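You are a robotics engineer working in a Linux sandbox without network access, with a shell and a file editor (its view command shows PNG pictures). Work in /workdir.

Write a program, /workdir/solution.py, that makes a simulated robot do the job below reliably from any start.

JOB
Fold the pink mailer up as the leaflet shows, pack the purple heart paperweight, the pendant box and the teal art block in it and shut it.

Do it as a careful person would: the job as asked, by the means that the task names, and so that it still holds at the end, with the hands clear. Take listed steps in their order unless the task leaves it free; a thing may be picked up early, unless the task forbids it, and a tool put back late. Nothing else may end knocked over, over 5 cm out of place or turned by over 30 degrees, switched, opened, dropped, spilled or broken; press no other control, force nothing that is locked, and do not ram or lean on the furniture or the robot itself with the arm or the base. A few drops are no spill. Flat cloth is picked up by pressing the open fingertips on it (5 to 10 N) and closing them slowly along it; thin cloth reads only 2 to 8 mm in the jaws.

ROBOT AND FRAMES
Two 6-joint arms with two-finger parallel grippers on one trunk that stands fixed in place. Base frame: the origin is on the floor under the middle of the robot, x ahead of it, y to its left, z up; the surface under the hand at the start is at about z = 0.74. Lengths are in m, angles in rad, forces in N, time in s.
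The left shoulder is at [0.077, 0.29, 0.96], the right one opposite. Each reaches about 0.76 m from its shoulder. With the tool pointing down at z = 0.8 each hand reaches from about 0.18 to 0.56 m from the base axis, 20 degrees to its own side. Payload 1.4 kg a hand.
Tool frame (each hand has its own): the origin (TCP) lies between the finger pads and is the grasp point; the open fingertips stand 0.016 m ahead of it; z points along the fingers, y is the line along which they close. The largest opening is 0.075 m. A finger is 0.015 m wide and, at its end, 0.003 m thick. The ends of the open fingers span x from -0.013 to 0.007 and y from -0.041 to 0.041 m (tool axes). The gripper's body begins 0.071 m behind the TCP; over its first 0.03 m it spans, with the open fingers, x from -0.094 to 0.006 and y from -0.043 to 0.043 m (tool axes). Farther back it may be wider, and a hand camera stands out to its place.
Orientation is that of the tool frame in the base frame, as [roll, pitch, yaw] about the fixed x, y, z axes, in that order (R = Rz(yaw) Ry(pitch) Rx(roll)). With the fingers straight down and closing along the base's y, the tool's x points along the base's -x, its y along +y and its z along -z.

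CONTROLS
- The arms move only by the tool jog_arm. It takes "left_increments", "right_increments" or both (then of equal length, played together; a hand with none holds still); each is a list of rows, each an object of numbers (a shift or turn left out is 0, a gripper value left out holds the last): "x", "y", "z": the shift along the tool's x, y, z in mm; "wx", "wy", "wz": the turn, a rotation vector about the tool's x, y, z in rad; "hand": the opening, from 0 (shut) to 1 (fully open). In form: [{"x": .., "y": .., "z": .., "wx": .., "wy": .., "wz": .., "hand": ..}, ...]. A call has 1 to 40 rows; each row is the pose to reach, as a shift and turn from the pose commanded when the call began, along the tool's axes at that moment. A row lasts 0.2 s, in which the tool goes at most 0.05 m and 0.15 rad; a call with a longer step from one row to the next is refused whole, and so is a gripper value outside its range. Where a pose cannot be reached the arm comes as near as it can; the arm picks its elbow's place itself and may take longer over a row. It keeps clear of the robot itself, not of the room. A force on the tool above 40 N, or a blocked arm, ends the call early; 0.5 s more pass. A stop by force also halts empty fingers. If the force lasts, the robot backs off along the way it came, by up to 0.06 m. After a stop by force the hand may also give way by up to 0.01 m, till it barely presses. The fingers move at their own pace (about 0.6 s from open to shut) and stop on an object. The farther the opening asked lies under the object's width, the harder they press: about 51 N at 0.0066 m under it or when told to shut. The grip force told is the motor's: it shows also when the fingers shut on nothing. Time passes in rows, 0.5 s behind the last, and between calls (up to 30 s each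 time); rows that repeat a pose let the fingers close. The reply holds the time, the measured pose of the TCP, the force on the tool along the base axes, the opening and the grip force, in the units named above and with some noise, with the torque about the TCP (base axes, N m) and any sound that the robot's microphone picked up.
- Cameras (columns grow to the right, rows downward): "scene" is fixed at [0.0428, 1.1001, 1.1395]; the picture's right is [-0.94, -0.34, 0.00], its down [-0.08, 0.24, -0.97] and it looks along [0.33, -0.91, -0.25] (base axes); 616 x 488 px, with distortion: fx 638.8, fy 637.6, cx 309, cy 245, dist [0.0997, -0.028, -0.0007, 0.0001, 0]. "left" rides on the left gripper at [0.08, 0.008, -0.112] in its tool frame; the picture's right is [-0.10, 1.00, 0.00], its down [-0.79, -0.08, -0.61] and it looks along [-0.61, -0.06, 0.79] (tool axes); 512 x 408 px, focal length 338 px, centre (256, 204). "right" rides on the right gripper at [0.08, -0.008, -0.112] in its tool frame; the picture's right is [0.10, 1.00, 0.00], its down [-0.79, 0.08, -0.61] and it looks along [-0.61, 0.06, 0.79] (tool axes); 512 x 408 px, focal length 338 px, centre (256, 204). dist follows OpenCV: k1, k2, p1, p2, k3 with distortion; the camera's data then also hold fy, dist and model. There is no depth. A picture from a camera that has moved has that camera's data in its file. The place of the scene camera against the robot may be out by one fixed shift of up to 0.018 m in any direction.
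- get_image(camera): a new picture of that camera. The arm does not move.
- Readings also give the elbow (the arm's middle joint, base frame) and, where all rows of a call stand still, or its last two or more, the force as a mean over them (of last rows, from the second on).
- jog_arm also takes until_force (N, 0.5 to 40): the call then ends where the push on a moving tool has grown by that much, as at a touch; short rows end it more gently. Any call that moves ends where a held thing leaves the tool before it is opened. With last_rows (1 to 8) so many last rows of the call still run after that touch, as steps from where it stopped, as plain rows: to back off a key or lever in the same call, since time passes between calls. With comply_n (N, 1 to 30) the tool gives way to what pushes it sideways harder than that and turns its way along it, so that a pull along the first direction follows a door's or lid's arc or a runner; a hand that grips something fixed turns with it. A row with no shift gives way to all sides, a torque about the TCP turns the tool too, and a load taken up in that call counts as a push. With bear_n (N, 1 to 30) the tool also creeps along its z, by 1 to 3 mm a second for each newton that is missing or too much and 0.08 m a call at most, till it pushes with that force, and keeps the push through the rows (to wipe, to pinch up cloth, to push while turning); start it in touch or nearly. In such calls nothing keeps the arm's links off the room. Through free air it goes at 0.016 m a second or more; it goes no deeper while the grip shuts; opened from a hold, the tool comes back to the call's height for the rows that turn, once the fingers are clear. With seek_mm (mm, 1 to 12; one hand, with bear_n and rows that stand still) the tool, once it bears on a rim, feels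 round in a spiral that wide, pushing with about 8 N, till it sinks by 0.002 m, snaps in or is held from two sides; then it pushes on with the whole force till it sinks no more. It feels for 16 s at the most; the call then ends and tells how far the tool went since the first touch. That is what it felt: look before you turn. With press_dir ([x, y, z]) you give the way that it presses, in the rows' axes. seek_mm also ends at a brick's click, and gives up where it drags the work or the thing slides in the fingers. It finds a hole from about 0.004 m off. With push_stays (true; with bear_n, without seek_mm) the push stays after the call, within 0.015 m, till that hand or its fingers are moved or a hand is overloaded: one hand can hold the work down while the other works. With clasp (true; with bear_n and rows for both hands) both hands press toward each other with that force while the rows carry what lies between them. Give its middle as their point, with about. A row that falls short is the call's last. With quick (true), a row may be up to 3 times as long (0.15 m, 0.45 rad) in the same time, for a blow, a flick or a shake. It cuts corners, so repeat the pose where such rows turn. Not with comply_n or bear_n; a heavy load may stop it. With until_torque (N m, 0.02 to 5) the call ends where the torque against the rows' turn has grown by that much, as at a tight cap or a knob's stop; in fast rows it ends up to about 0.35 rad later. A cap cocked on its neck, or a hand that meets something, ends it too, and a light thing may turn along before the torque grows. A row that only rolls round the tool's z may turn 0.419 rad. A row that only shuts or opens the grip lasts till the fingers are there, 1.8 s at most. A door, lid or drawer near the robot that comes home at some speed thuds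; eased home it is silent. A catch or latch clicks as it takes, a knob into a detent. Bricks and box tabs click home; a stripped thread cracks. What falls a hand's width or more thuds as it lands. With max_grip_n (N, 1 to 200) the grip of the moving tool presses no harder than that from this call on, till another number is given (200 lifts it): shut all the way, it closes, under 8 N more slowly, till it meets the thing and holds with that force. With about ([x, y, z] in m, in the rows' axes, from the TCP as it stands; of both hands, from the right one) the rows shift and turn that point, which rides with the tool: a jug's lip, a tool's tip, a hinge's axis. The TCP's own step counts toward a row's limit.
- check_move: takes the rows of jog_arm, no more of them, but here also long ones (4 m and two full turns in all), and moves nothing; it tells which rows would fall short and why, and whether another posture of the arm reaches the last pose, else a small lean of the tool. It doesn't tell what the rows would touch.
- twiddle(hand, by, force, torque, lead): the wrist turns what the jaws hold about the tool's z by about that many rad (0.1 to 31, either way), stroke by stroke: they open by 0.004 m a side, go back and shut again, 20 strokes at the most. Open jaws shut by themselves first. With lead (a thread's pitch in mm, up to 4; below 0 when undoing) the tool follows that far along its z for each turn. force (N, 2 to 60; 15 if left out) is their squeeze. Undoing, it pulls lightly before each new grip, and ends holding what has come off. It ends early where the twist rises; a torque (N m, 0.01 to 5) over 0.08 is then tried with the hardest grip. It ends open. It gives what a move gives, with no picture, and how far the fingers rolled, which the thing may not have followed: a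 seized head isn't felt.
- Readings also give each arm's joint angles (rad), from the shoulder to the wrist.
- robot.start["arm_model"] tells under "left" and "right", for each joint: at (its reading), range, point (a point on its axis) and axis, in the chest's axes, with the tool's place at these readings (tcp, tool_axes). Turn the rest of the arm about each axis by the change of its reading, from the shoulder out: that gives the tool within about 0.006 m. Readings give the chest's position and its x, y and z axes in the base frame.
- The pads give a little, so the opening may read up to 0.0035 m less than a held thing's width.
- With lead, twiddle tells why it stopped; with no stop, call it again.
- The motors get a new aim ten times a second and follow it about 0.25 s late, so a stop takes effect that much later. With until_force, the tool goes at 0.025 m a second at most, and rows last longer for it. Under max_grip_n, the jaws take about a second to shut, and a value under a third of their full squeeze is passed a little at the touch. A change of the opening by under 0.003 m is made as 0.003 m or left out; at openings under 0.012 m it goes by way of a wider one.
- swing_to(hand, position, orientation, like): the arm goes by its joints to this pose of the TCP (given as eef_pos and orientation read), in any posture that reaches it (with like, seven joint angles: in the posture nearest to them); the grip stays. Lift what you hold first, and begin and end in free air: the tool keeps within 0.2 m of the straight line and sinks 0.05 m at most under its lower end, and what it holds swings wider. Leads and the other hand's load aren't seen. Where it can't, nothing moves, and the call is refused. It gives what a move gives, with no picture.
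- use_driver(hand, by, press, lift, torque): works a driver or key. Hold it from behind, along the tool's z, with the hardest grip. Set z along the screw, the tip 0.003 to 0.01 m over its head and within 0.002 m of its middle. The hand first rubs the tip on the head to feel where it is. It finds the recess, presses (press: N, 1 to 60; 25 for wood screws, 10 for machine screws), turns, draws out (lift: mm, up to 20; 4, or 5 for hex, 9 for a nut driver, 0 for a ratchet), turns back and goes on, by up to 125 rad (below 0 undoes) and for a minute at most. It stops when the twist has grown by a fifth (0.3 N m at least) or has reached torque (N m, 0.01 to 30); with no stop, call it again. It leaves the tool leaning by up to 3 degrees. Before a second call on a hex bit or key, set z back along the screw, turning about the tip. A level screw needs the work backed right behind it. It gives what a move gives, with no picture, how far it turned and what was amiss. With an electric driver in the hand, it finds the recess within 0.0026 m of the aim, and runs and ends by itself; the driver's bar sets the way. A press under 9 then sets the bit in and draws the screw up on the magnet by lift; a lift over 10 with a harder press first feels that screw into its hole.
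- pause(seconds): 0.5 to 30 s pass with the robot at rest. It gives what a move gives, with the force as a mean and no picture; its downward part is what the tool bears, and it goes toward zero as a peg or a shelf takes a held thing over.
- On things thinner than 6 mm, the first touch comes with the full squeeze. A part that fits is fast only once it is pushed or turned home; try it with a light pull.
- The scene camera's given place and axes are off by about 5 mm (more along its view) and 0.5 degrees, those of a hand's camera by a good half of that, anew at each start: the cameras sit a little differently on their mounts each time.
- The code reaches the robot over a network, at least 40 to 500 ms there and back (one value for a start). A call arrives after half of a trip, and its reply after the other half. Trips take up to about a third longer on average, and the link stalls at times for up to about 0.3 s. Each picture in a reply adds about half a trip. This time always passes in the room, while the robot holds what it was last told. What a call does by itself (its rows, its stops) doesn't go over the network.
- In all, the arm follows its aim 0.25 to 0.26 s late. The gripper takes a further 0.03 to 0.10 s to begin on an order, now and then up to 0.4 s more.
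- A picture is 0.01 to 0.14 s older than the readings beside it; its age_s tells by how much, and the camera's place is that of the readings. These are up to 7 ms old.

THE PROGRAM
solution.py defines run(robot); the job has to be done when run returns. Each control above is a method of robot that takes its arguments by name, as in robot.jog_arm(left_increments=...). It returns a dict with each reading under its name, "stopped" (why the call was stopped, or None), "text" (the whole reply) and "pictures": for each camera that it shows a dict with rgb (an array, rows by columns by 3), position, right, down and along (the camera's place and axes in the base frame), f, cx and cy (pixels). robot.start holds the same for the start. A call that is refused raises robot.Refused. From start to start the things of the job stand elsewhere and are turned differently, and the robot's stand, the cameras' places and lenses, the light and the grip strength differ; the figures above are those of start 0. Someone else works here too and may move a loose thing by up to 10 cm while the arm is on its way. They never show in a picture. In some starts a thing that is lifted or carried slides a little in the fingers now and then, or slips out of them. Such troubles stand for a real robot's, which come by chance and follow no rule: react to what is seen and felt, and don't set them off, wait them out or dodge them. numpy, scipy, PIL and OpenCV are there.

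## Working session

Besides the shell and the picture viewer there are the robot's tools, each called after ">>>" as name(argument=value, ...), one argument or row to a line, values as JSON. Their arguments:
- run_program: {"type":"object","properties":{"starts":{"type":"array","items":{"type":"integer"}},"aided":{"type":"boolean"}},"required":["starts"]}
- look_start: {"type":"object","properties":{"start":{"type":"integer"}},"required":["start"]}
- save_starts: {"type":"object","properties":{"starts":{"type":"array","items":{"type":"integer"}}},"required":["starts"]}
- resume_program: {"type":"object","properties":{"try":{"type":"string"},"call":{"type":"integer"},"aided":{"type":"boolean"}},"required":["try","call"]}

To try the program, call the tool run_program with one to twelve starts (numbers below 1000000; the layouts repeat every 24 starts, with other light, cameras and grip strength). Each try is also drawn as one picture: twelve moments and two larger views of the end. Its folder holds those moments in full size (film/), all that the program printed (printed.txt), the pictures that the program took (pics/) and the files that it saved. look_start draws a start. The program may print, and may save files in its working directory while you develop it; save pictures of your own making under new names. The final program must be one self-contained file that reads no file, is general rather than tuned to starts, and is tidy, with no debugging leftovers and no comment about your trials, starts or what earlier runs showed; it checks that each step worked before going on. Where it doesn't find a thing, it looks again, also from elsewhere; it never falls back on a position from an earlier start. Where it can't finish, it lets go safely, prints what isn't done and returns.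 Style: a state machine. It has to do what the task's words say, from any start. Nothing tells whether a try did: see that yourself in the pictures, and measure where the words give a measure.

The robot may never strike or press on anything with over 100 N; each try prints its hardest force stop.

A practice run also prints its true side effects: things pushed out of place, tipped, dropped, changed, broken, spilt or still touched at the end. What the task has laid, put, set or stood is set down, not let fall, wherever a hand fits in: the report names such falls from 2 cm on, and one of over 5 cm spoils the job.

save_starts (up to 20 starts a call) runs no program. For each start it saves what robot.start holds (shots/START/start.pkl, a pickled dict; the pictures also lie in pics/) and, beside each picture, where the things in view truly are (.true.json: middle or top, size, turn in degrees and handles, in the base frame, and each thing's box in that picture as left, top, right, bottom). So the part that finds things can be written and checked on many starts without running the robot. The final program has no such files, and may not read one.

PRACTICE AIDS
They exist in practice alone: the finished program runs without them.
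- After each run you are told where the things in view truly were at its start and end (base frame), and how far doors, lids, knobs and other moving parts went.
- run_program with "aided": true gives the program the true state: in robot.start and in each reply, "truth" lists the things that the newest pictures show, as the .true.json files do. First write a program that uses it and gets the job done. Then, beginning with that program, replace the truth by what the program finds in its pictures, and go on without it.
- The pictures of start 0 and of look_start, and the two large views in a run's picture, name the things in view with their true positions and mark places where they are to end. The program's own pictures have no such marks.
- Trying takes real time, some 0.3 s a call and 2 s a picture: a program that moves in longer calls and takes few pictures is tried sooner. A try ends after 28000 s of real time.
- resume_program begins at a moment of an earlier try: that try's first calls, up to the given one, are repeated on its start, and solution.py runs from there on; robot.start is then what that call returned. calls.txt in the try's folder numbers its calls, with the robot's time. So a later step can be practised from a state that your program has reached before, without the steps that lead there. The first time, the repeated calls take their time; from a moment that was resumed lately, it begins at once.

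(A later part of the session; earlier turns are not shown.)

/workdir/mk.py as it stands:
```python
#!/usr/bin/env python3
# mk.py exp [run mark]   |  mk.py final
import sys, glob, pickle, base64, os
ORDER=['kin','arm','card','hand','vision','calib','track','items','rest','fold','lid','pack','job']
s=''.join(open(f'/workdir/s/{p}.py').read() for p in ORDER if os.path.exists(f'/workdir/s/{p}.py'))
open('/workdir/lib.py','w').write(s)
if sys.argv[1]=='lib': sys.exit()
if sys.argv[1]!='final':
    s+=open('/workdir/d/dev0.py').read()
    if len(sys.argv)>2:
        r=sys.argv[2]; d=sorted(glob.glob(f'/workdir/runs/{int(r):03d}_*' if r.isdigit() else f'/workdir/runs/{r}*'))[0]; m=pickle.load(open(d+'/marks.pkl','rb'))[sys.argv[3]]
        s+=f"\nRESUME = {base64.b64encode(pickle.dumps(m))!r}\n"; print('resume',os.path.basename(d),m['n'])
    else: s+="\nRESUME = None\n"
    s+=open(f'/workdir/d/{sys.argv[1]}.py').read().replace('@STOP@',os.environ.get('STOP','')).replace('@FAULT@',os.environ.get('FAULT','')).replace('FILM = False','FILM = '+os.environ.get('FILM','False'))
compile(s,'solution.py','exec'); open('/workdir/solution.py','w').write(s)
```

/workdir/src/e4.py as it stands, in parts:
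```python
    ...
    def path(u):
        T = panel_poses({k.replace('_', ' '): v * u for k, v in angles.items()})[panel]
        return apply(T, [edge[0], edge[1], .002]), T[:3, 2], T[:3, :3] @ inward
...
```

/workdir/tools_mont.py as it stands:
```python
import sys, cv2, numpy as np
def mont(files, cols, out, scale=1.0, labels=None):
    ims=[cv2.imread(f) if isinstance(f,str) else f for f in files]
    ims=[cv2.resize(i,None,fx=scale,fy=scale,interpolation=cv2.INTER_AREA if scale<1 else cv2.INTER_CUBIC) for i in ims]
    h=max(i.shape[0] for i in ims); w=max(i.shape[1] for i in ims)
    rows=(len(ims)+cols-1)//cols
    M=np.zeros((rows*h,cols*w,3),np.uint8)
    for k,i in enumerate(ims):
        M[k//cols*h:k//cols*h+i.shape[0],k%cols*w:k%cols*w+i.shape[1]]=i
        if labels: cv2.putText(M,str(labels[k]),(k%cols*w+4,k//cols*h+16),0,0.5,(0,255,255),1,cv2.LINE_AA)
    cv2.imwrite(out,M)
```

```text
truly, parts that move: pink mailer left front ear turns from 90 (shut) to 0 (open) degrees: -0 at the start, -21.3 to 158.3 on the way, 89.4 at the end; pink mailer left wall top turns from 90 (shut) to 0 (open) degrees: -0 at the start, -0 to 95.2 on the way, 93.7 at the end; pink mailer left inner wall turns from 90 (shut) to 0 (open) degrees: -0 at the start, -0 to 111.7 on the way, 85.6 at the end; pink mailer left outer wall turns from 90 (shut) to 0 (open) degrees: -0 at the start, -0 to 90.1 on the way, 89.5 at the end; pink mailer right front ear turns from 90 (shut) to 0 (open) degrees: -0 at the start, -21.3 to 158.1 on the way, 89.4 at the end; pink mailer right outer wall turns from 90 (shut) to 0 (open) degrees: -0 at the start, -0 to 90.4 on the way, 89.5 at the end; pink mailer right wall top turns from 90 (shut) to 0 (open) degrees: -0 at the start, -0 to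 95.1 on the way, 92.3 at the end; pink mailer front wall turns from 90 (shut) to 0 (open) degrees: 0 at the start, 0 to 144 on the way, 89.8 at the end
Trying to tuck the lid in: stopped in row 4 (left hand): the held thing left the tool; the commanded pose is now the measured one
Trying to press the lid home: the left hand cannot reach [0.492 0.11  0.937]
Trying to press the lid home: the left hand cannot reach [0.5   0.108 0.935]
Trying to press the lid home: the left hand cannot reach [0.492 0.11  0.937]
Trying to press the lid home: the left hand cannot reach [0.493 0.111 0.937]
Stopped: could not press the lid home. Not done: press the lid home

start 4107: the program ran to its end; ended at 1183 s after 534 calls; force stops 0; side effects: none; picture: runs/097_start4107/film.png
truly, at the start (base frame, m): pink mailer middle [0.361, 0.044, 0.741], turned -92.0 degrees; purple heart paperweight middle [0.343, 0.293, 0.748], turned 135.0 degrees; pink mailer inside top [0.365, 0.044, 0.743], turned -92.0 degrees; pendant box middle [0.487, 0.288, 0.748], turned 123.0 degrees; teal art block middle [0.431, -0.193, 0.748], turned 40.0 degrees; pink mailer right outer wall middle [0.357, -0.074, 0.741], turned to -0.0 degrees (shut 90.0, open 0.0); pink mailer right wall top middle [0.356, -0.106, 0.741], turned to -0.0 degrees (shut 90.0, open 0.0); pink mailer left inner wall middle [0.367, 0.225, 0.741], turned to -0.0 degrees (shut 90.0, open 0.0); pink mailer left wall top middle [0.366, 0.193, 0.741], turned to -0.0 degrees (shut 90.0, open 0.0); pink mailer right front ear middle [0.279, -0.061, 0.741], turned to -0.0 degrees (shut 90.0, open 0.0); pink mailer right inner wall middle [0.355, -0.138, 0.741], turned to -0.0 degrees (shut 90.0, open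 0.0); pink mailer left outer wall middle [0.365, 0.161, 0.741], turned to -0.0 degrees (shut 90.0, open 0.0); pink mailer left front ear middle [0.285, 0.154, 0.741], turned to -0.0 degrees (shut 90.0, open 0.0); pink mailer right back ear middle [0.437, -0.066, 0.741], turned to 0.0 degrees (shut 90.0, open 0.0); pink mailer left back ear middle [0.443, 0.149, 0.741], turned to 0.0 degrees (shut 90.0, open 0.0); pink mailer front wall middle [0.281, 0.046, 0.741], turned to 0.0 degrees (shut 90.0, open 0.0)
truly, at the end (base frame, m): pink mailer left wall top middle [0.439, 0.089, 0.799], turned to 93.8 degrees (shut 90.0, open 0.0); pink mailer right wall top middle [0.432, -0.082, 0.799], turned to 93.7 degrees (shut 90.0, open 0.0); pink mailer left outer wall middle [0.439, 0.092, 0.771], turned to 89.5 degrees (shut 90.0, open 0.0); pink mailer left lid wing middle [0.439, 0.077, 0.776], turned to 99.3 degrees (shut 90.0, open 0.0); pink mailer left inner wall middle [0.439, 0.085, 0.771], turned to 85.5 degrees (shut 90.0, open 0.0); pink mailer right outer wall middle [0.432, -0.085, 0.771], turned to 89.5 degrees (shut 90.0, open 0.0); pink mailer right lid wing middle [0.434, -0.07, 0.776], turned to 98.6 degrees (shut 90.0, open 0.0); pink mailer right inner wall middle [0.432, -0.078, 0.771], turned to 85.6 degrees (shut 90.0, open 0.0); pink mailer lid middle [0.436, 0.004, 0.797], turned to 91.5 degrees (shut 90.0, open 0.0); pink mailer front wall middle [0.384, 0.006, 0.77], turned to 89.2 degrees (shut 90.0, open 0.0); pink mailer tuck flap middle [0.387, 0.005, 0.769], turned to 88.1 degrees (shut 90.0, open 0.0); pink mailer back wall middle [0.486, 0.002, 0.771], turned to 91.2 degrees (shut 90.0, open 0.0); gold paste cup middle [0.36, 0.49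, 0.768], turned -40.0 degrees; small riser cup middle [0.443, 0.49, 0.76], turned -20.0 degrees; mailer leaflet middle [0.678, -0.399, 0.873], turned -104.0 degrees; red paste cup middle [0.526, 0.49, 0.768], turned -90.0 degrees
truly, parts that move: pink mailer right outer wall turns from 90 (shut) to 0 (open) degrees: -0 at the start, -0 to 90.3 on the way, 89.5 at the end; pink mailer right wall top turns from 90 (shut) to 0 (open) degrees: -0 at the start, -0 to 95.2 on the way, 93.7 at the end; pink mailer left inner wall turns from 90 (shut) to 0 (open) degrees: -0 at the start, -0 to 110.1 on the way, 85.5 at the end; pink mailer left wall top turns from 90 (shut) to 0 (open) degrees: -0 at the start, -0.1 to 95.1 on the way, 93.8 at the end; pink mailer right front ear turns from 90 (shut) to 0 (open) degrees: -0 at the start, -22 to 159.2 on the way, 89.4 at the end; pink mailer right inner wall turns from 90 (shut) to 0 (open) degrees: -0 at the start, -0 to 112.9 on the way, 85.6 at the end; pink mailer left outer wall turns from 90 (shut) to 0 (open) degrees: -0 at the start, -0.1 to 90.2 on the way, 89.5 at the end; pink mailer left front ear turns from 90 (shut) to 0 (open) degrees: -0 at the start, -22 to 158.6 on the way, 89.4 at the end
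The mailer is folded, packed and shut.

start 5140: the program ran to its end; ended at 1042 s after 520 calls; force stops 0; side effects: none; picture: runs/097_start5140/film.png
truly, at the start (base frame, m): pink mailer middle [0.383, -0.062, 0.741], turned -97.0 degrees; purple heart paperweight middle [0.485, 0.204, 0.748], turned 97.0 degrees; pink mailer inside top [0.387, -0.062, 0.743], turned -97.0 degrees; pendant box middle [0.628, 0.203, 0.748], turned -27.0 degrees; teal art block middle [0.348, -0.322, 0.748], turned -87.0 degrees; pink mailer left inner wall middle [0.406, 0.118, 0.741], turned to -0.0 degrees (shut 90.0, open 0.0); pink mailer left wall top middle [0.402, 0.087, 0.741], turned to -0.0 degrees (shut 90.0, open 0.0); pink mailer left outer wall middle [0.398, 0.055, 0.741], turned to -0.0 degrees (shut 90.0, open 0.0); pink mailer left front ear middle [0.318, 0.055, 0.741], turned to -0.0 degrees (shut 90.0, open 0.0); pink mailer right front ear middle [0.291, -0.158, 0.741], turned to -0.0 degrees (shut 90.0, open 0.0); pink mailer right outer wall middle [0.368, -0.178, 0.741], turned to -0.0 degrees (shut 90.0, open 0.0); pink mailer right wall top middle [0.364, -0.21, 0.741], turned to -0.0 degrees (shut 90.0, open 0.0); pink mailer front wall middle [0.303, -0.051, 0.741], turned to 0.0 degrees (shut 90.0, open 0.0); pink mailer left back ear middle [0.475, 0.035, 0.741], turned to 0.0 degrees (shut 90.0, open 0.0); pink mailer right inner wall middle [0.36, -0.241, 0.741], turned to -0.0 degrees (shut 90.0, open 0.0); pink mailer right back ear middle [0.448, -0.178, 0.741], turned to 0.0 degrees (shut 90.0, open 0.0)
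truly, at the end (base frame, m): pink mailer left wall top middle [0.414, 0.08, 0.799], turned to 92.9 degrees (shut 90.0, open 0.0); pink mailer right wall top middle [0.411, -0.091, 0.799], turned to 94.8 degrees (shut 90.0, open 0.0); pink mailer left outer wall middle [0.414, 0.083, 0.771], turned to 89.5 degrees (shut 90.0, open 0.0); pink mailer left lid wing middle [0.415, 0.069, 0.776], turned to 97.8 degrees (shut 90.0, open 0.0); pink mailer left inner wall middle [0.414, 0.076, 0.771], turned to 86.4 degrees (shut 90.0, open 0.0); pink mailer right outer wall middle [0.411, -0.094, 0.771], turned to 89.5 degrees (shut 90.0, open 0.0); pink mailer right lid wing middle [0.412, -0.08, 0.776], turned to 97.7 degrees (shut 90.0, open 0.0); pink mailer right inner wall middle [0.411, -0.087, 0.771], turned to 84.4 degrees (shut 90.0, open 0.0); pink mailer lid middle [0.413, -0.005, 0.797], turned to 91.5 degrees (shut 90.0, open 0.0); pink mailer front wall middle [0.361, -0.005, 0.77], turned to 89.3 degrees (shut 90.0, open 0.0); pink mailer tuck flap middle [0.364, -0.005, 0.769], turned to 88.0 degrees (shut 90.0, open 0.0); pink mailer back wall middle [0.463, -0.006, 0.771], turned to 91.2 degrees (shut 90.0, open 0.0); gold paste cup middle [0.31, 0.49, 0.768], turned -40.0 degrees; mailer leaflet middle [0.625, -0.426, 0.873], turned -103.0 degrees; alcohol dropper middle [0.559, 0.49, 0.789], turned -90.0 degrees
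truly, parts that move: pink mailer left inner wall turns from 90 (shut) to 0 (open) degrees: -0 at the start, -0 to 110.8 on the way, 86.4 at the end; pink mailer left wall top turns from 90 (shut) to 0 (open) degrees: -0 at the start, -0 to 94.6 on the way, 92.9 at the end; pink mailer left outer wall turns from 90 (shut) to 0 (open) degrees: -0 at the start, -0.1 to 90.3 on the way, 89.5 at the end; pink mailer left front ear turns from 90 (shut) to 0 (open) degrees: -0 at the start, -20.2 to 158.3 on the way, 89.4 at the end; pink mailer right front ear turns from 90 (shut) to 0 (open) degrees: -0 at the start, -20.2 to 159.1 on the way, 89.4 at the end; pink mailer right outer wall turns from 90 (shut) to 0 (open) degrees: -0 at the start, -0 to 90.4 on the way, 89.5 at the end; pink mailer right wall top turns from 90 (shut) to 0 (open) degrees: -0 at the start, -0 to 95.1 on the way, 94.8 at the end; pink mailer front wall turns from 90 (shut) to 0 (open) degrees: 0 at the start, 0 to 143.6 on the way, 89.3 at the end
The mailer is folded, packed and shut.

start 6173: the program ran to its end; ended at 1083 s after 582 calls; force stops 0; side effects: none; picture: runs/097_start6173/film.png
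truly, at the start (base frame, m): pink mailer middle [0.28, 0.03, 0.741], turned -96.0 degrees; purple heart paperweight middle [0.25, 0.289, 0.748], turned 17.0 degrees; pink mailer inside top [0.284, 0.029, 0.743], turned -96.0 degrees; pendant box middle [0.528, 0.16, 0.748], turned -102.0 degrees; teal art block middle [0.398, -0.298, 0.748], turned -91.0 degrees; pink mailer right wall top middle [0.264, -0.119, 0.741], turned to -0.0 degrees (shut 90.0, open 0.0); pink mailer right back ear middle [0.347, -0.086, 0.741], turned to 0.0 degrees (shut 90.0, open 0.0); pink mailer right inner wall middle [0.261, -0.151, 0.741], turned to -0.0 degrees (shut 90.0, open 0.0); pink mailer right outer wall middle [0.268, -0.087, 0.741], turned to -0.0 degrees (shut 90.0, open 0.0); pink mailer left inner wall middle [0.3, 0.21, 0.741], turned to -0.0 degrees (shut 90.0, open 0.0); pink mailer left wall top middle [0.297, 0.179, 0.741], turned to -0.0 degrees (shut 90.0, open 0.0); pink mailer left outer wall middle [0.293, 0.146, 0.741], turned to -0.0 degrees (shut 90.0, open 0.0); pink mailer right lid wing middle [0.428, -0.085, 0.741], turned to 0.0 degrees (shut 90.0, open 0.0); pink mailer left back ear middle [0.371, 0.128, 0.741], turned to 0.0 degrees (shut 90.0, open 0.0); pink mailer right front ear middle [0.19, -0.069, 0.741], turned to -0.0 degrees (shut 90.0, open 0.0); pink mailer back wall middle [0.361, 0.021, 0.741], turned to -0.0 degrees (shut 90.0, open 0.0)
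truly, at the end (base frame, m): pink mailer left wall top middle [0.423, 0.079, 0.799], turned to 93.8 degrees (shut 90.0, open 0.0); pink mailer right wall top middle [0.417, -0.091, 0.799], turned to 94.8 degrees (shut 90.0, open 0.0); pink mailer left outer wall middle [0.423, 0.082, 0.771], turned to 89.5 degrees (shut 90.0, open 0.0); pink mailer left lid wing middle [0.424, 0.068, 0.776], turned to 96.6 degrees (shut 90.0, open 0.0); pink mailer right outer wall middle [0.417, -0.095, 0.771], turned to 89.5 degrees (shut 90.0, open 0.0); pink mailer right lid wing middle [0.419, -0.081, 0.776], turned to 96.9 degrees (shut 90.0, open 0.0); pink mailer left inner wall middle [0.423, 0.075, 0.771], turned to 85.5 degrees (shut 90.0, open 0.0); pink mailer right inner wall middle [0.418, -0.088, 0.771], turned to 84.4 degrees (shut 90.0, open 0.0); pink mailer lid middle [0.421, -0.006, 0.797], turned to 91.4 degrees (shut 90.0, open 0.0); pink mailer front wall middle [0.368, -0.004, 0.77], turned to 89.2 degrees (shut 90.0, open 0.0); pink mailer tuck flap middle [0.371, -0.005, 0.769], turned to 88.2 degrees (shut 90.0, open 0.0); pink mailer back wall middle [0.471, -0.008, 0.771], turned to 91.3 degrees (shut 90.0, open 0.0); mailer leaflet middle [0.6, -0.401, 0.873], turned -101.0 degrees; gold paste cup middle [0.31, 0.49, 0.768], turned -40.0 degrees; small riser cup middle [0.393, 0.49, 0.76], turned -20.0 degrees; red paste cup middle [0.476, 0.49, 0.768], turned -90.0 degrees
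truly, parts that move: pink mailer right wall top turns from 90 (shut) to 0 (open) degrees: -0 at the start, -0 to 95.2 on the way, 94.8 at the end; pink mailer right back ear turns from 90 (shut) to 0 (open) degrees: 0 at the start, -0.1 to 149.4 on the way, 89.5 at the end; pink mailer right inner wall turns from 90 (shut) to 0 (open) degrees: -0 at the start, -0 to 111.4 on the way, 84.4 at the end; pink mailer right outer wall turns from 90 (shut) to 0 (open) degrees: -0 at the start, -0 to 90.4 on the way, 89.5 at the end; pink mailer left inner wall turns from 90 (shut) to 0 (open) degrees: -0 at the start, -0 to 111.6 on the way, 85.5 at the end; pink mailer left wall top turns from 90 (shut) to 0 (open) degrees: -0 at the start, -0 to 95.2 on the way, 93.8 at the end; pink mailer left outer wall turns from 90 (shut) to 0 (open) degrees: -0 at the start, -0 to 90.4 on the way, 89.5 at the end; pink mailer right lid wing turns from 90 (shut) to 0 (open) degrees: 0 at the start, 0 to 172 on the way, 96.9 at the end
Trying to move the pendant box out of the way: the pendant box is not between the fingers
The mailer is folded, packed and shut.

start 7206: the program ran to its end; ended at 999 s after 524 calls; force stops 0; side effects: none; picture: runs/097_start7206/film.png
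truly, at the start (base frame, m): pink mailer middle [0.459, -0.013, 0.741], turned -82.0 degrees; purple heart paperweight middle [0.541, 0.265, 0.748], turned -6.0 degrees; pink mailer inside top [0.463, -0.012, 0.743], turned -82.0 degrees; pendant box middle [0.59, 0.194, 0.748], turned -89.0 degrees; teal art block middle [0.386, -0.339, 0.748], turned 132.0 degrees; gold paste cup middle [0.41, 0.49, 0.768], turned -40.0 degrees; small riser cup middle [0.41, 0.575, 0.76], turned -90.0 degrees; silver paste cup middle [0.493, 0.575, 0.768], turned 10.0 degrees; small riser cup middle [0.493, 0.49, 0.76], turned -20.0 degrees; pink mailer front wall middle [0.38, -0.025, 0.741], turned to 0.0 degrees (shut 90.0, open 0.0); pink mailer right front ear middle [0.397, -0.131, 0.741], turned to -0.0 degrees (shut 90.0, open 0.0); red paste cup middle [0.576, 0.49, 0.768], turned -90.0 degrees; small riser cup middle [0.576, 0.575, 0.76], turned 50.0 degrees; pink mailer left front ear middle [0.365, 0.082, 0.741], turned to -0.0 degrees (shut 90.0, open 0.0); pink mailer right outer wall middle [0.476, -0.129, 0.741], turned to -0.0 degrees (shut 90.0, open 0.0); pink mailer right wall top middle [0.481, -0.161, 0.741], turned to -0.0 degrees (shut 90.0, open 0.0)
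truly, at the end (base frame, m): pink mailer left wall top middle [0.421, 0.081, 0.799], turned to 93.7 degrees (shut 90.0, open 0.0); pink mailer right wall top middle [0.425, -0.089, 0.799], turned to 94.8 degrees (shut 90.0, open 0.0); pink mailer left outer wall middle [0.421, 0.085, 0.771], turned to 89.5 degrees (shut 90.0, open 0.0); pink mailer left lid wing middle [0.423, 0.07, 0.776], turned to 97.2 degrees (shut 90.0, open 0.0); pink mailer left inner wall middle [0.422, 0.077, 0.771], turned to 85.5 degrees (shut 90.0, open 0.0); pink mailer right outer wall middle [0.425, -0.092, 0.771], turned to 89.5 degrees (shut 90.0, open 0.0); pink mailer right lid wing middle [0.426, -0.078, 0.776], turned to 97.9 degrees (shut 90.0, open 0.0); pink mailer right inner wall middle [0.425, -0.085, 0.771], turned to 84.4 degrees (shut 90.0, open 0.0); pink mailer lid middle [0.424, -0.004, 0.797], turned to 91.4 degrees (shut 90.0, open 0.0); pink mailer front wall middle [0.371, -0.005, 0.77], turned to 89.2 degrees (shut 90.0, open 0.0); pink mailer tuck flap middle [0.374, -0.005, 0.769], turned to 88.1 degrees (shut 90.0, open 0.0); pink mailer back wall middle [0.474, -0.003, 0.771], turned to 91.2 degrees (shut 90.0, open 0.0); gold paste cup middle [0.41, 0.49, 0.768], turned -40.0 degrees; small riser cup middle [0.493, 0.49, 0.76], turned -20.0 degrees
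truly, parts that move: pink mailer front wall turns from 90 (shut) to 0 (open) degrees: 0 at the start, 0 to 143.3 on the way, 89.2 at the end; pink mailer right front ear turns from 90 (shut) to 0 (open) degrees: -0 at the start, -19.3 to 157.4 on the way, 89.4 at the end; pink mailer left front ear turns from 90 (shut) to 0 (open) degrees: -0 at the start, -19.3 to 158.2 on the way, 89.4 at the end; pink mailer right outer wall turns from 90 (shut) to 0 (open) degrees: -0 at the start, -0.1 to 90.3 on the way, 89.5 at the end; pink mailer right wall top turns from 90 (shut) to 0 (open) degrees: -0 at the start, -0 to 95.4 on the way, 94.8 at the end; pink mailer left inner wall turns from 90 (shut) to 0 (open) degrees: -0 at the start, -0 to 111 on the way, 85.5 at the end; pink mailer left wall top turns from 90 (shut) to 0 (open) degrees: -0 at the start, -0 to 95.1 on the way, 93.7 at the end; pink mailer right inner wall turns from 90 (shut) to 0 (open) degrees: -0 at the start, -0 to 111.2 on the way, 84.4 at the end
The mailer is folded, packed and shut.

start 8239: the program ran to its end; ended at 909 s after 472 calls; force stops 0; side effects: none; picture: runs/097_start8239/film.png
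truly, at the start (base frame, m): pink mailer middle [0.345, -0.086, 0.741], turned -71.0 degrees; purple heart paperweight middle [0.322, 0.239, 0.748], turned 148.0 degrees; pink mailer inside top [0.349, -0.085, 0.743], turned -71.0 degrees; pendant box middle [0.508, 0.232, 0.748], turned -10.0 degrees; teal art block middle [0.313, -0.304, 0.748], turned -143.0 degrees; pink mailer front wall middle [0.269, -0.112, 0.741], turned to 0.0 degrees (shut 90.0, open 0.0); pink mailer right front ear middle [0.305, -0.213, 0.741], turned to -0.0 degrees (shut 90.0, open 0.0); pink mailer right outer wall middle [0.383, -0.197, 0.741], turned to -0.0 degrees (shut 90.0, open 0.0); pink mailer left inner wall middle [0.286, 0.086, 0.741], turned to -0.0 degrees (shut 90.0, open 0.0); pink mailer back wall middle [0.421, -0.06, 0.741], turned to -0.0 degrees (shut 90.0, open 0.0); pink mailer left back ear middle [0.385, 0.041, 0.741], turned to 0.0 degrees (shut 90.0, open 0.0); pink mailer left wall top middle [0.296, 0.056, 0.741], turned to -0.0 degrees (shut 90.0, open 0.0); pink mailer right wall top middle [0.394, -0.228, 0.741], turned to -0.0 degrees (shut 90.0, open 0.0); pink mailer left front ear middle [0.235, -0.01, 0.741], turned to -0.0 degrees (shut 90.0, open 0.0); pink mailer left outer wall middle [0.307, 0.025, 0.741], turned to -0.0 degrees (shut 90.0, open 0.0); pink mailer right back ear middle [0.455, -0.162, 0.741], turned to 0.0 degrees (shut 90.0, open 0.0)
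truly, at the end (base frame, m): pink mailer right wall top middle [0.44, -0.09, 0.799], turned to 94.8 degrees (shut 90.0, open 0.0); pink mailer left wall top middle [0.432, 0.08, 0.799], turned to 93.8 degrees (shut 90.0, open 0.0); pink mailer left outer wall middle [0.432, 0.084, 0.771], turned to 89.5 degrees (shut 90.0, open 0.0); pink mailer right outer wall middle [0.441, -0.093, 0.771], turned to 89.5 degrees (shut 90.0, open 0.0); pink mailer right lid wing middle [0.441, -0.079, 0.776], turned to 97.2 degrees (shut 90.0, open 0.0); pink mailer left lid wing middle [0.434, 0.069, 0.776], turned to 98.5 degrees (shut 90.0, open 0.0); pink mailer left inner wall middle [0.433, 0.077, 0.771], turned to 85.5 degrees (shut 90.0, open 0.0); pink mailer right inner wall middle [0.44, -0.086, 0.771], turned to 84.4 degrees (shut 90.0, open 0.0); pink mailer lid middle [0.437, -0.005, 0.797], turned to 91.5 degrees (shut 90.0, open 0.0); pink mailer front wall middle [0.385, -0.007, 0.77], turned to 89.3 degrees (shut 90.0, open 0.0); pink mailer tuck flap middle [0.388, -0.007, 0.769], turned to 88.0 degrees (shut 90.0, open 0.0); pink mailer back wall middle [0.487, -0.002, 0.771], turned to 91.2 degrees (shut 90.0, open 0.0); red paste cup middle [0.476, 0.44, 0.768], turned -90.0 degrees; alcohol dropper middle [0.559, 0.44, 0.789], turned -90.0 degrees; small riser cup middle [0.31, 0.525, 0.76], turned -90.0 degrees; small riser cup middle [0.476, 0.525, 0.76], turned 50.0 degrees
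truly, parts that move: pink mailer front wall turns from 90 (shut) to 0 (open) degrees: 0 at the start, 0 to 143.3 on the way, 89.3 at the end; pink mailer right front ear turns from 90 (shut) to 0 (open) degrees: -0 at the start, -19.3 to 158.8 on the way, 89.4 at the end; pink mailer right outer wall turns from 90 (shut) to 0 (open) degrees: -0 at the start, -0 to 90.2 on the way, 89.5 at the end; pink mailer left inner wall turns from 90 (shut) to 0 (open) degrees: -0 at the start, -0 to 111.2 on the way, 85.5 at the end; pink mailer back wall turns from 90 (shut) to 0 (open) degrees: -0 at the start, -0.2 to 91.3 on the way, 91.2 at the end; pink mailer left back ear turns from 90 (shut) to 0 (open) degrees: 0 at the start, -0.1 to 169 on the way, 89.5 at the end; pink mailer left wall top turns from 90 (shut) to 0 (open) degrees: -0 at the start, -0 to 95.2 on the way, 93.8 at the end; pink mailer right wall top turns from 90 (shut) to 0 (open) degrees: -0 at the start, -0 to 96.2 on the way, 94.8 at the end
The mailer is folded, packed and shut.

start 9272: the program ran to its end; ended at 1099 s after 541 calls; force stops 0; side effects: none; picture: runs/097_start9272/film.png
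truly, at the start (base frame, m): pink mailer middle [0.469, -0.086, 0.741], turned -69.0 degrees; purple heart paperweight middle [0.431, 0.244, 0.748], turned 78.0 degrees; pink mailer inside top [0.473, -0.084, 0.743], turned -69.0 degrees; pendant box middle [0.684, 0.118, 0.748], turned 44.0 degrees; teal art block middle [0.35, -0.341, 0.748], turned -161.0 degrees; pink mailer left inner wall middle [0.403, 0.083, 0.741], turned to -0.0 degrees (shut 90.0, open 0.0); pink mailer left wall top middle [0.415, 0.054, 0.741], turned to -0.0 degrees (shut 90.0, open 0.0); pink mailer front wall middle [0.394, -0.115, 0.741], turned to 0.0 degrees (shut 90.0, open 0.0); pink mailer left outer wall middle [0.426, 0.024, 0.741], turned to -0.0 degrees (shut 90.0, open 0.0); pink mailer left front ear middle [0.356, -0.014, 0.741], turned to -0.0 degrees (shut 90.0, open 0.0); pink mailer right front ear middle [0.434, -0.215, 0.741], turned to -0.0 degrees (shut 90.0, open 0.0); pink mailer left back ear middle [0.504, 0.043, 0.741], turned to 0.0 degrees (shut 90.0, open 0.0); pink mailer right outer wall middle [0.511, -0.195, 0.741], turned to -0.0 degrees (shut 90.0, open 0.0); pink mailer left lid wing middle [0.582, 0.063, 0.741], turned to 0.0 degrees (shut 90.0, open 0.0); pink mailer right wall top middle [0.523, -0.226, 0.741], turned to -0.0 degrees (shut 90.0, open 0.0); gold paste cup middle [0.41, 0.44, 0.768], turned -40.0 degrees
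truly, at the end (base frame, m): pink mailer left wall top middle [0.437, 0.076, 0.799], turned to 94.1 degrees (shut 90.0, open 0.0); pink mailer right wall top middle [0.452, -0.094, 0.799], turned to 94.8 degrees (shut 90.0, open 0.0); pink mailer left outer wall middle [0.437, 0.079, 0.771], turned to 89.5 degrees (shut 90.0, open 0.0); pink mailer left lid wing middle [0.439, 0.065, 0.776], turned to 97.6 degrees (shut 90.0, open 0.0); pink mailer left inner wall middle [0.437, 0.072, 0.771], turned to 85.1 degrees (shut 90.0, open 0.0); pink mailer right outer wall middle [0.453, -0.097, 0.771], turned to 89.5 degrees (shut 90.0, open 0.0); pink mailer right lid wing middle [0.453, -0.083, 0.776], turned to 97.9 degrees (shut 90.0, open 0.0); pink mailer right inner wall middle [0.452, -0.09, 0.771], turned to 84.4 degrees (shut 90.0, open 0.0); pink mailer lid middle [0.445, -0.009, 0.797], turned to 91.5 degrees (shut 90.0, open 0.0); pink mailer front wall middle [0.393, -0.014, 0.77], turned to 89.2 degrees (shut 90.0, open 0.0); pink mailer tuck flap middle [0.396, -0.014, 0.769], turned to 88.1 degrees (shut 90.0, open 0.0); pink mailer back wall middle [0.495, -0.005, 0.771], turned to 91.2 degrees (shut 90.0, open 0.0); gold paste cup middle [0.41, 0.44, 0.768], turned -40.0 degrees; red paste cup middle [0.576, 0.44, 0.768], turned -90.0 degrees; mailer leaflet middle [0.636, -0.477, 0.873], turned -121.0 degrees
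truly, parts that move: pink mailer left inner wall turns from 90 (shut) to 0 (open) degrees: -0 at the start, -0 to 110.8 on the way, 85.1 at the end; pink mailer left wall top turns from 90 (shut) to 0 (open) degrees: -0 at the start, -0 to 95.2 on the way, 94.1 at the end; pink mailer front wall turns from 90 (shut) to 0 (open) degrees: 0 at the start, 0 to 145 on the way, 89.2 at the end; pink mailer left outer wall turns from 90 (shut) to 0 (open) degrees: -0 at the start, -0 to 90 on the way, 89.5 at the end; pink mailer left front ear turns from 90 (shut) to 0 (open) degrees: -0 at the start, -24 to 157.1 on the way, 89.4 at the end; pink mailer right front ear turns from 90 (shut) to 0 (open) degrees: -0 at the start, -24 to 158.1 on the way, 89.4 at the end; pink mailer left back ear turns from 90 (shut) to 0 (open) degrees: 0 at the start, -0.1 to 166.8 on the way, 89.5 at the end; pink mailer right outer wall turns from 90 (shut) to 0 (open) degrees: -0 at the start, -0 to 90.4 on the way, 89.5 at the end
The mailer is folded, packed and shut.

start 10305: the program ran to its end; ended at 1009 s after 513 calls; force stops 0; side effects: none; picture: runs/097_start10305/film.png
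truly, at the start (base frame, m): pink mailer middle [0.484, -0.047, 0.741], turned -79.0 degrees; purple heart paperweight middle [0.38, 0.247, 0.748], turned 147.0 degrees; pink mailer inside top [0.488, -0.046, 0.743], turned -79.0 degrees; pendant box middle [0.613, 0.202, 0.748], turned 170.0 degrees; teal art block middle [0.349, -0.255, 0.748], turned 148.0 degrees; pink mailer front wall middle [0.405, -0.062, 0.741], turned to 0.0 degrees (shut 90.0, open 0.0); gold paste cup middle [0.36, 0.49, 0.768], turned -40.0 degrees; pink mailer right front ear middle [0.427, -0.167, 0.741], turned to -0.0 degrees (shut 90.0, open 0.0); pink mailer left front ear middle [0.386, 0.044, 0.741], turned to -0.0 degrees (shut 90.0, open 0.0); small riser cup middle [0.36, 0.575, 0.76], turned -90.0 degrees; pink mailer right outer wall middle [0.506, -0.162, 0.741], turned to -0.0 degrees (shut 90.0, open 0.0); small riser cup middle [0.443, 0.49, 0.76], turned -20.0 degrees; pink mailer right wall top middle [0.512, -0.194, 0.741], turned to -0.0 degrees (shut 90.0, open 0.0); pink mailer left outer wall middle [0.462, 0.069, 0.741], turned to -0.0 degrees (shut 90.0, open 0.0); silver paste cup middle [0.443, 0.575, 0.768], turned 10.0 degrees; pink mailer right inner wall middle [0.518, -0.225, 0.741], turned to -0.0 degrees (shut 90.0, open 0.0)
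truly, at the end (base frame, m): pink mailer middle [0.43, -0.005, 0.741], turned -89.0 degrees; pink mailer left wall top middle [0.428, 0.08, 0.799], turned to 93.6 degrees (shut 90.0, open 0.0); pink mailer right wall top middle [0.431, -0.091, 0.799], turned to 94.8 degrees (shut 90.0, open 0.0); pink mailer left outer wall middle [0.428, 0.083, 0.771], turned to 89.5 degrees (shut 90.0, open 0.0); pink mailer left lid wing middle [0.429, 0.069, 0.776], turned to 97.1 degrees (shut 90.0, open 0.0); pink mailer left inner wall middle [0.428, 0.076, 0.771], turned to 85.7 degrees (shut 90.0, open 0.0); pink mailer right outer wall middle [0.432, -0.094, 0.771], turned to 89.5 degrees (shut 90.0, open 0.0); pink mailer right lid wing middle [0.432, -0.08, 0.776], turned to 96.9 degrees (shut 90.0, open 0.0); pink mailer right inner wall middle [0.431, -0.087, 0.771], turned to 84.5 degrees (shut 90.0, open 0.0); pink mailer lid middle [0.43, -0.005, 0.797], turned to 91.5 degrees (shut 90.0, open 0.0); pink mailer front wall middle [0.378, -0.007, 0.77], turned to 89.2 degrees (shut 90.0, open 0.0); pink mailer tuck flap middle [0.381, -0.006, 0.769], turned to 88.1 degrees (shut 90.0, open 0.0); pink mailer back wall middle [0.481, -0.004, 0.771], turned to 91.2 degrees (shut 90.0, open 0.0); gold paste cup middle [0.36, 0.49, 0.768], turned -40.0 degrees
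truly, parts that move: pink mailer front wall turns from 90 (shut) to 0 (open) degrees: 0 at the start, 0 to 146.6 on the way, 89.2 at the end; pink mailer right front ear turns from 90 (shut) to 0 (open) degrees: -0 at the start, -27.9 to 159.5 on the way, 89.4 at the end; pink mailer left front ear turns from 90 (shut) to 0 (open) degrees: -0 at the start, -27.9 to 157.5 on the way, 89.4 at the end; pink mailer right outer wall turns from 90 (shut) to 0 (open) degrees: -0 at the start, -0 to 90.3 on the way, 89.5 at the end; pink mailer right wall top turns from 90 (shut) to 0 (open) degrees: -0 at the start, -0 to 95.1 on the way, 94.8 at the end; pink mailer left outer wall turns from 90 (shut) to 0 (open) degrees: -0 at the start, -0.1 to 90.1 on the way, 89.5 at the end; pink mailer right inner wall turns from 90 (shut) to 0 (open) degrees: -0 at the start, -0 to 110.5 on the way, 84.5 at the end; pink mailer left wall top turns from 90 (shut) to 0 (open) degrees: -0 at the start, -0 to 95.1 on the way, 93.6 at the end
The mailer is folded, packed and shut.

start 11338: the program ran to its end; ended at 993 s after 509 calls; force stops 0; side effects: none; picture: runs/097_start11338/film.png
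truly, at the start (base frame, m): pink mailer middle [0.396, 0.032, 0.741], turned -100.0 degrees; purple heart paperweight middle [0.354, 0.285, 0.748], turned -174.0 degrees; pink mailer inside top [0.4, 0.031, 0.743], turned -100.0 degrees; pendant box middle [0.57, 0.257, 0.748], turned 92.0 degrees; teal art block middle [0.346, -0.35, 0.748], turned -103.0 degrees; pink mailer right front ear middle [0.3, -0.06, 0.741], turned to -0.0 degrees (shut 90.0, open 0.0); pink mailer front wall middle [0.317, 0.046, 0.741], turned to 0.0 degrees (shut 90.0, open 0.0); pink mailer right outer wall middle [0.376, -0.084, 0.741], turned to -0.0 degrees (shut 90.0, open 0.0); pink mailer right wall top middle [0.371, -0.116, 0.741], turned to -0.0 degrees (shut 90.0, open 0.0); pink mailer right inner wall middle [0.365, -0.147, 0.741], turned to -0.0 degrees (shut 90.0, open 0.0); pink mailer right back ear middle [0.456, -0.087, 0.741], turned to 0.0 degrees (shut 90.0, open 0.0); gold paste cup middle [0.41, 0.49, 0.768], turned -40.0 degrees; pink mailer left front ear middle [0.337, 0.151, 0.741], turned to -0.0 degrees (shut 90.0, open 0.0); pink mailer back wall middle [0.476, 0.018, 0.741], turned to -0.0 degrees (shut 90.0, open 0.0); small riser cup middle [0.41, 0.575, 0.76], turned -90.0 degrees; pink mailer left outer wall middle [0.416, 0.148, 0.741], turned to -0.0 degrees (shut 90.0, open 0.0)
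truly, at the end (base frame, m): pink mailer left wall top middle [0.42, 0.092, 0.799], turned to 94.3 degrees (shut 90.0, open 0.0); pink mailer right wall top middle [0.416, -0.079, 0.799], turned to 94.9 degrees (shut 90.0, open 0.0); pink mailer left lid wing middle [0.421, 0.081, 0.776], turned to 96.3 degrees (shut 90.0, open 0.0); pink mailer left outer wall middle [0.42, 0.095, 0.771], turned to 89.5 degrees (shut 90.0, open 0.0); pink mailer left inner wall middle [0.42, 0.088, 0.771], turned to 85.0 degrees (shut 90.0, open 0.0); pink mailer right outer wall middle [0.416, -0.082, 0.771], turned to 89.5 degrees (shut 90.0, open 0.0); pink mailer right lid wing middle [0.418, -0.068, 0.776], turned to 96.7 degrees (shut 90.0, open 0.0); pink mailer right inner wall middle [0.416, -0.075, 0.771], turned to 84.4 degrees (shut 90.0, open 0.0); pink mailer lid middle [0.419, 0.006, 0.797], turned to 91.4 degrees (shut 90.0, open 0.0); pink mailer front wall middle [0.366, 0.008, 0.77], turned to 89.2 degrees (shut 90.0, open 0.0); pink mailer tuck flap middle [0.369, 0.007, 0.769], turned to 88.2 degrees (shut 90.0, open 0.0); pink mailer back wall middle [0.469, 0.005, 0.771], turned to 91.2 degrees (shut 90.0, open 0.0); small riser cup middle [0.493, 0.49, 0.76], turned -20.0 degrees
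truly, parts that move: pink mailer right front ear turns from 90 (shut) to 0 (open) degrees: -0 at the start, -19.4 to 157.9 on the way, 89.4 at the end; pink mailer front wall turns from 90 (shut) to 0 (open) degrees: 0 at the start, 0 to 143.3 on the way, 89.2 at the end; pink mailer right outer wall turns from 90 (shut) to 0 (open) degrees: -0 at the start, -0 to 90.3 on the way, 89.5 at the end; pink mailer right wall top turns from 90 (shut) to 0 (open) degrees: -0 at the start, -0 to 95.1 on the way, 94.9 at the end; pink mailer right inner wall turns from 90 (shut) to 0 (open) degrees: -0 at the start, -0 to 110.3 on the way, 84.4 at the end; pink mailer right back ear turns from 90 (shut) to 0 (open) degrees: 0 at the start, -0.1 to 148 on the way, 89.5 at the end; pink mailer left front ear turns from 90 (shut) to 0 (open) degrees: -0 at the start, -19.4 to 158.2 on the way, 89.4 at the end; pink mailer back wall turns from 90 (shut) to 0 (open) degrees: -0 at the start, -0 to 91.3 on the way, 91.2 at the end
The mailer is folded, packed and shut.

start 12371: the program ran to its end; ended at 1246 s after 622 calls; force stops 1, the hardest at 44 N; side effects: none; picture: runs/097_start12371/film.png
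truly, at the start (base frame, m): pink mailer middle [0.415, 0.026, 0.741], turned -115.0 degrees; purple heart paperweight middle [0.614, 0.151, 0.748], turned 90.0 degrees; pink mailer inside top [0.418, 0.024, 0.743], turned -115.0 degrees; pendant box middle [0.395, 0.258, 0.748], turned -3.0 degrees; teal art block middle [0.414, -0.31, 0.748], turned -152.0 degrees; pink mailer right wall top middle [0.351, -0.11, 0.741], turned to -0.0 degrees (shut 90.0, open 0.0); pink mailer right inner wall middle [0.338, -0.139, 0.741], turned to -0.0 degrees (shut 90.0, open 0.0); pink mailer right outer wall middle [0.365, -0.081, 0.741], turned to -0.0 degrees (shut 90.0, open 0.0); pink mailer right front ear middle [0.298, -0.038, 0.741], turned to -0.0 degrees (shut 90.0, open 0.0); pink mailer right back ear middle [0.441, -0.105, 0.741], turned to 0.0 degrees (shut 90.0, open 0.0); pink mailer left front ear middle [0.388, 0.157, 0.741], turned to -0.0 degrees (shut 90.0, open 0.0); pink mailer front wall middle [0.342, 0.06, 0.741], turned to 0.0 degrees (shut 90.0, open 0.0); pink mailer left outer wall middle [0.464, 0.132, 0.741], turned to -0.0 degrees (shut 90.0, open 0.0); pink mailer back wall middle [0.488, -0.008, 0.741], turned to -0.0 degrees (shut 90.0, open 0.0); pink mailer right lid wing middle [0.518, -0.13, 0.741], turned to 0.0 degrees (shut 90.0, open 0.0); pink mailer left wall top middle [0.478, 0.162, 0.741], turned to -0.0 degrees (shut 90.0, open 0.0)
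truly, at the end (base frame, m): pink mailer middle [0.443, 0.02, 0.742], turned -101.0 degrees; purple heart paperweight middle [0.437, 0.061, 0.751], turned 125.0 degrees; teal art block middle [0.419, -0.004, 0.751], turned 170.0 degrees; pink mailer left lid wing middle [0.455, 0.093, 0.815], turned to 98.4 degrees (shut 90.0, open 0.0); pink mailer left wall top middle [0.459, 0.104, 0.799], turned to 92.2 degrees (shut 90.0, open 0.0); pink mailer right wall top middle [0.427, -0.064, 0.799], turned to 94.9 degrees (shut 90.0, open 0.0); pink mailer right lid wing middle [0.428, -0.053, 0.815], turned to 96.7 degrees (shut 90.0, open 0.0); pink mailer tuck flap middle [0.394, 0.029, 0.853], turned to 61.1 degrees (shut 90.0, open 0.0); pink mailer left outer wall middle [0.459, 0.107, 0.771], turned to 89.5 degrees (shut 90.0, open 0.0); pink mailer right outer wall middle [0.427, -0.067, 0.771], turned to 89.5 degrees (shut 90.0, open 0.0); pink mailer right inner wall middle [0.428, -0.06, 0.771], turned to 84.3 degrees (shut 90.0, open 0.0); mailer leaflet middle [0.647, -0.448, 0.873], turned -116.0 degrees; pink mailer front wall middle [0.393, 0.029, 0.77], turned to 90.6 degrees (shut 90.0, open 0.0); pink mailer lid middle [0.455, 0.018, 0.831], turned to 49.3 degrees (shut 90.0, open 0.0)
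truly, parts that move: pink mailer right wall top turns from 90 (shut) to 0 (open) degrees: -0 at the start, -0 to 95.2 on the way, 94.9 at the end; pink mailer right inner wall turns from 90 (shut) to 0 (open) degrees: -0 at the start, -0 to 110.4 on the way, 84.3 at the end; pink mailer right outer wall turns from 90 (shut) to 0 (open) degrees: -0 at the start, -0 to 90.4 on the way, 89.5 at the end; pink mailer right front ear turns from 90 (shut) to 0 (open) degrees: -0 at the start, -22.7 to 158.5 on the way, 89.4 at the end; pink mailer right back ear turns from 90 (shut) to 0 (open) degrees: 0 at the start, -0.1 to 148.8 on the way, 89.5 at the end; pink mailer left front ear turns from 90 (shut) to 0 (open) degrees: -0 at the start, -22.7 to 158.3 on the way, 89.4 at the end; pink mailer front wall turns from 90 (shut) to 0 (open) degrees: 0 at the start, 0 to 144.5 on the way, 90.6 at the end; pink mailer left outer wall turns from 90 (shut) to 0 (open) degrees: -0 at the start, -0.1 to 90.5 on the way, 89.5 at the end
Trying to roll the right side wall over: stopped in row 18 (right hand): the force on the tool passed its limit at 44 N (the readings are from after the stop); the commanded pose is now the measured one
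Trying to tuck the lid in: the lid jams
Trying to tuck the lid in: the lid jams
Stopped: could not tuck the lid in. Not done: tuck the lid in; press the lid home
```

```bash
cd /workdir; for k in 1008 3074 12371; do ls runs/097_start$k/pics/*.png | tail -14 | xargs -n1 basename | tr '\n' ' '; echo; done; cat > tmp/v5.py <<'EOF'
import glob,sys; sys.path.insert(0,'/workdir')
from tools_mont import mont
fs=[];lb=[]
for k,a,b in ((1008,-14,-8),(12371,-14,-8),(3074,-14,-8)):
    f=sorted(glob.glob(f'/workdir/runs/097_start{k}/pics/*.png'))[a:b]; fs+=f; lb+=[f'{k} '+x.split('/')[-1] for x in f]
mont(fs,6,'tmp/m1.png',.6,lb)
EOF
./py tmp/v5.py; ./py mk.py j1
```

```text
499_right.png 500_left.png 523_right.png 525_left.png 543_right.png 544_left.png 564_right.png 565_left.png 579_right.png 580_left.png 594_right.png 595_left.png 613_right.png 614_left.png 
546_right.png 547_left.png 565_right.png 566_left.png 587_right.png 588_left.png 597_right.png 598_left.png 607_right.png 608_left.png 617_right.png 618_left.png 628_right.png 629_left.png 
562_right.png 563_left.png 586_right.png 587_left.png 605_right.png 606_left.png 621_right.png 622_left.png 641_right.png 642_left.png 656_right.png 657_left.png 675_right.png 676_left.png 
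```

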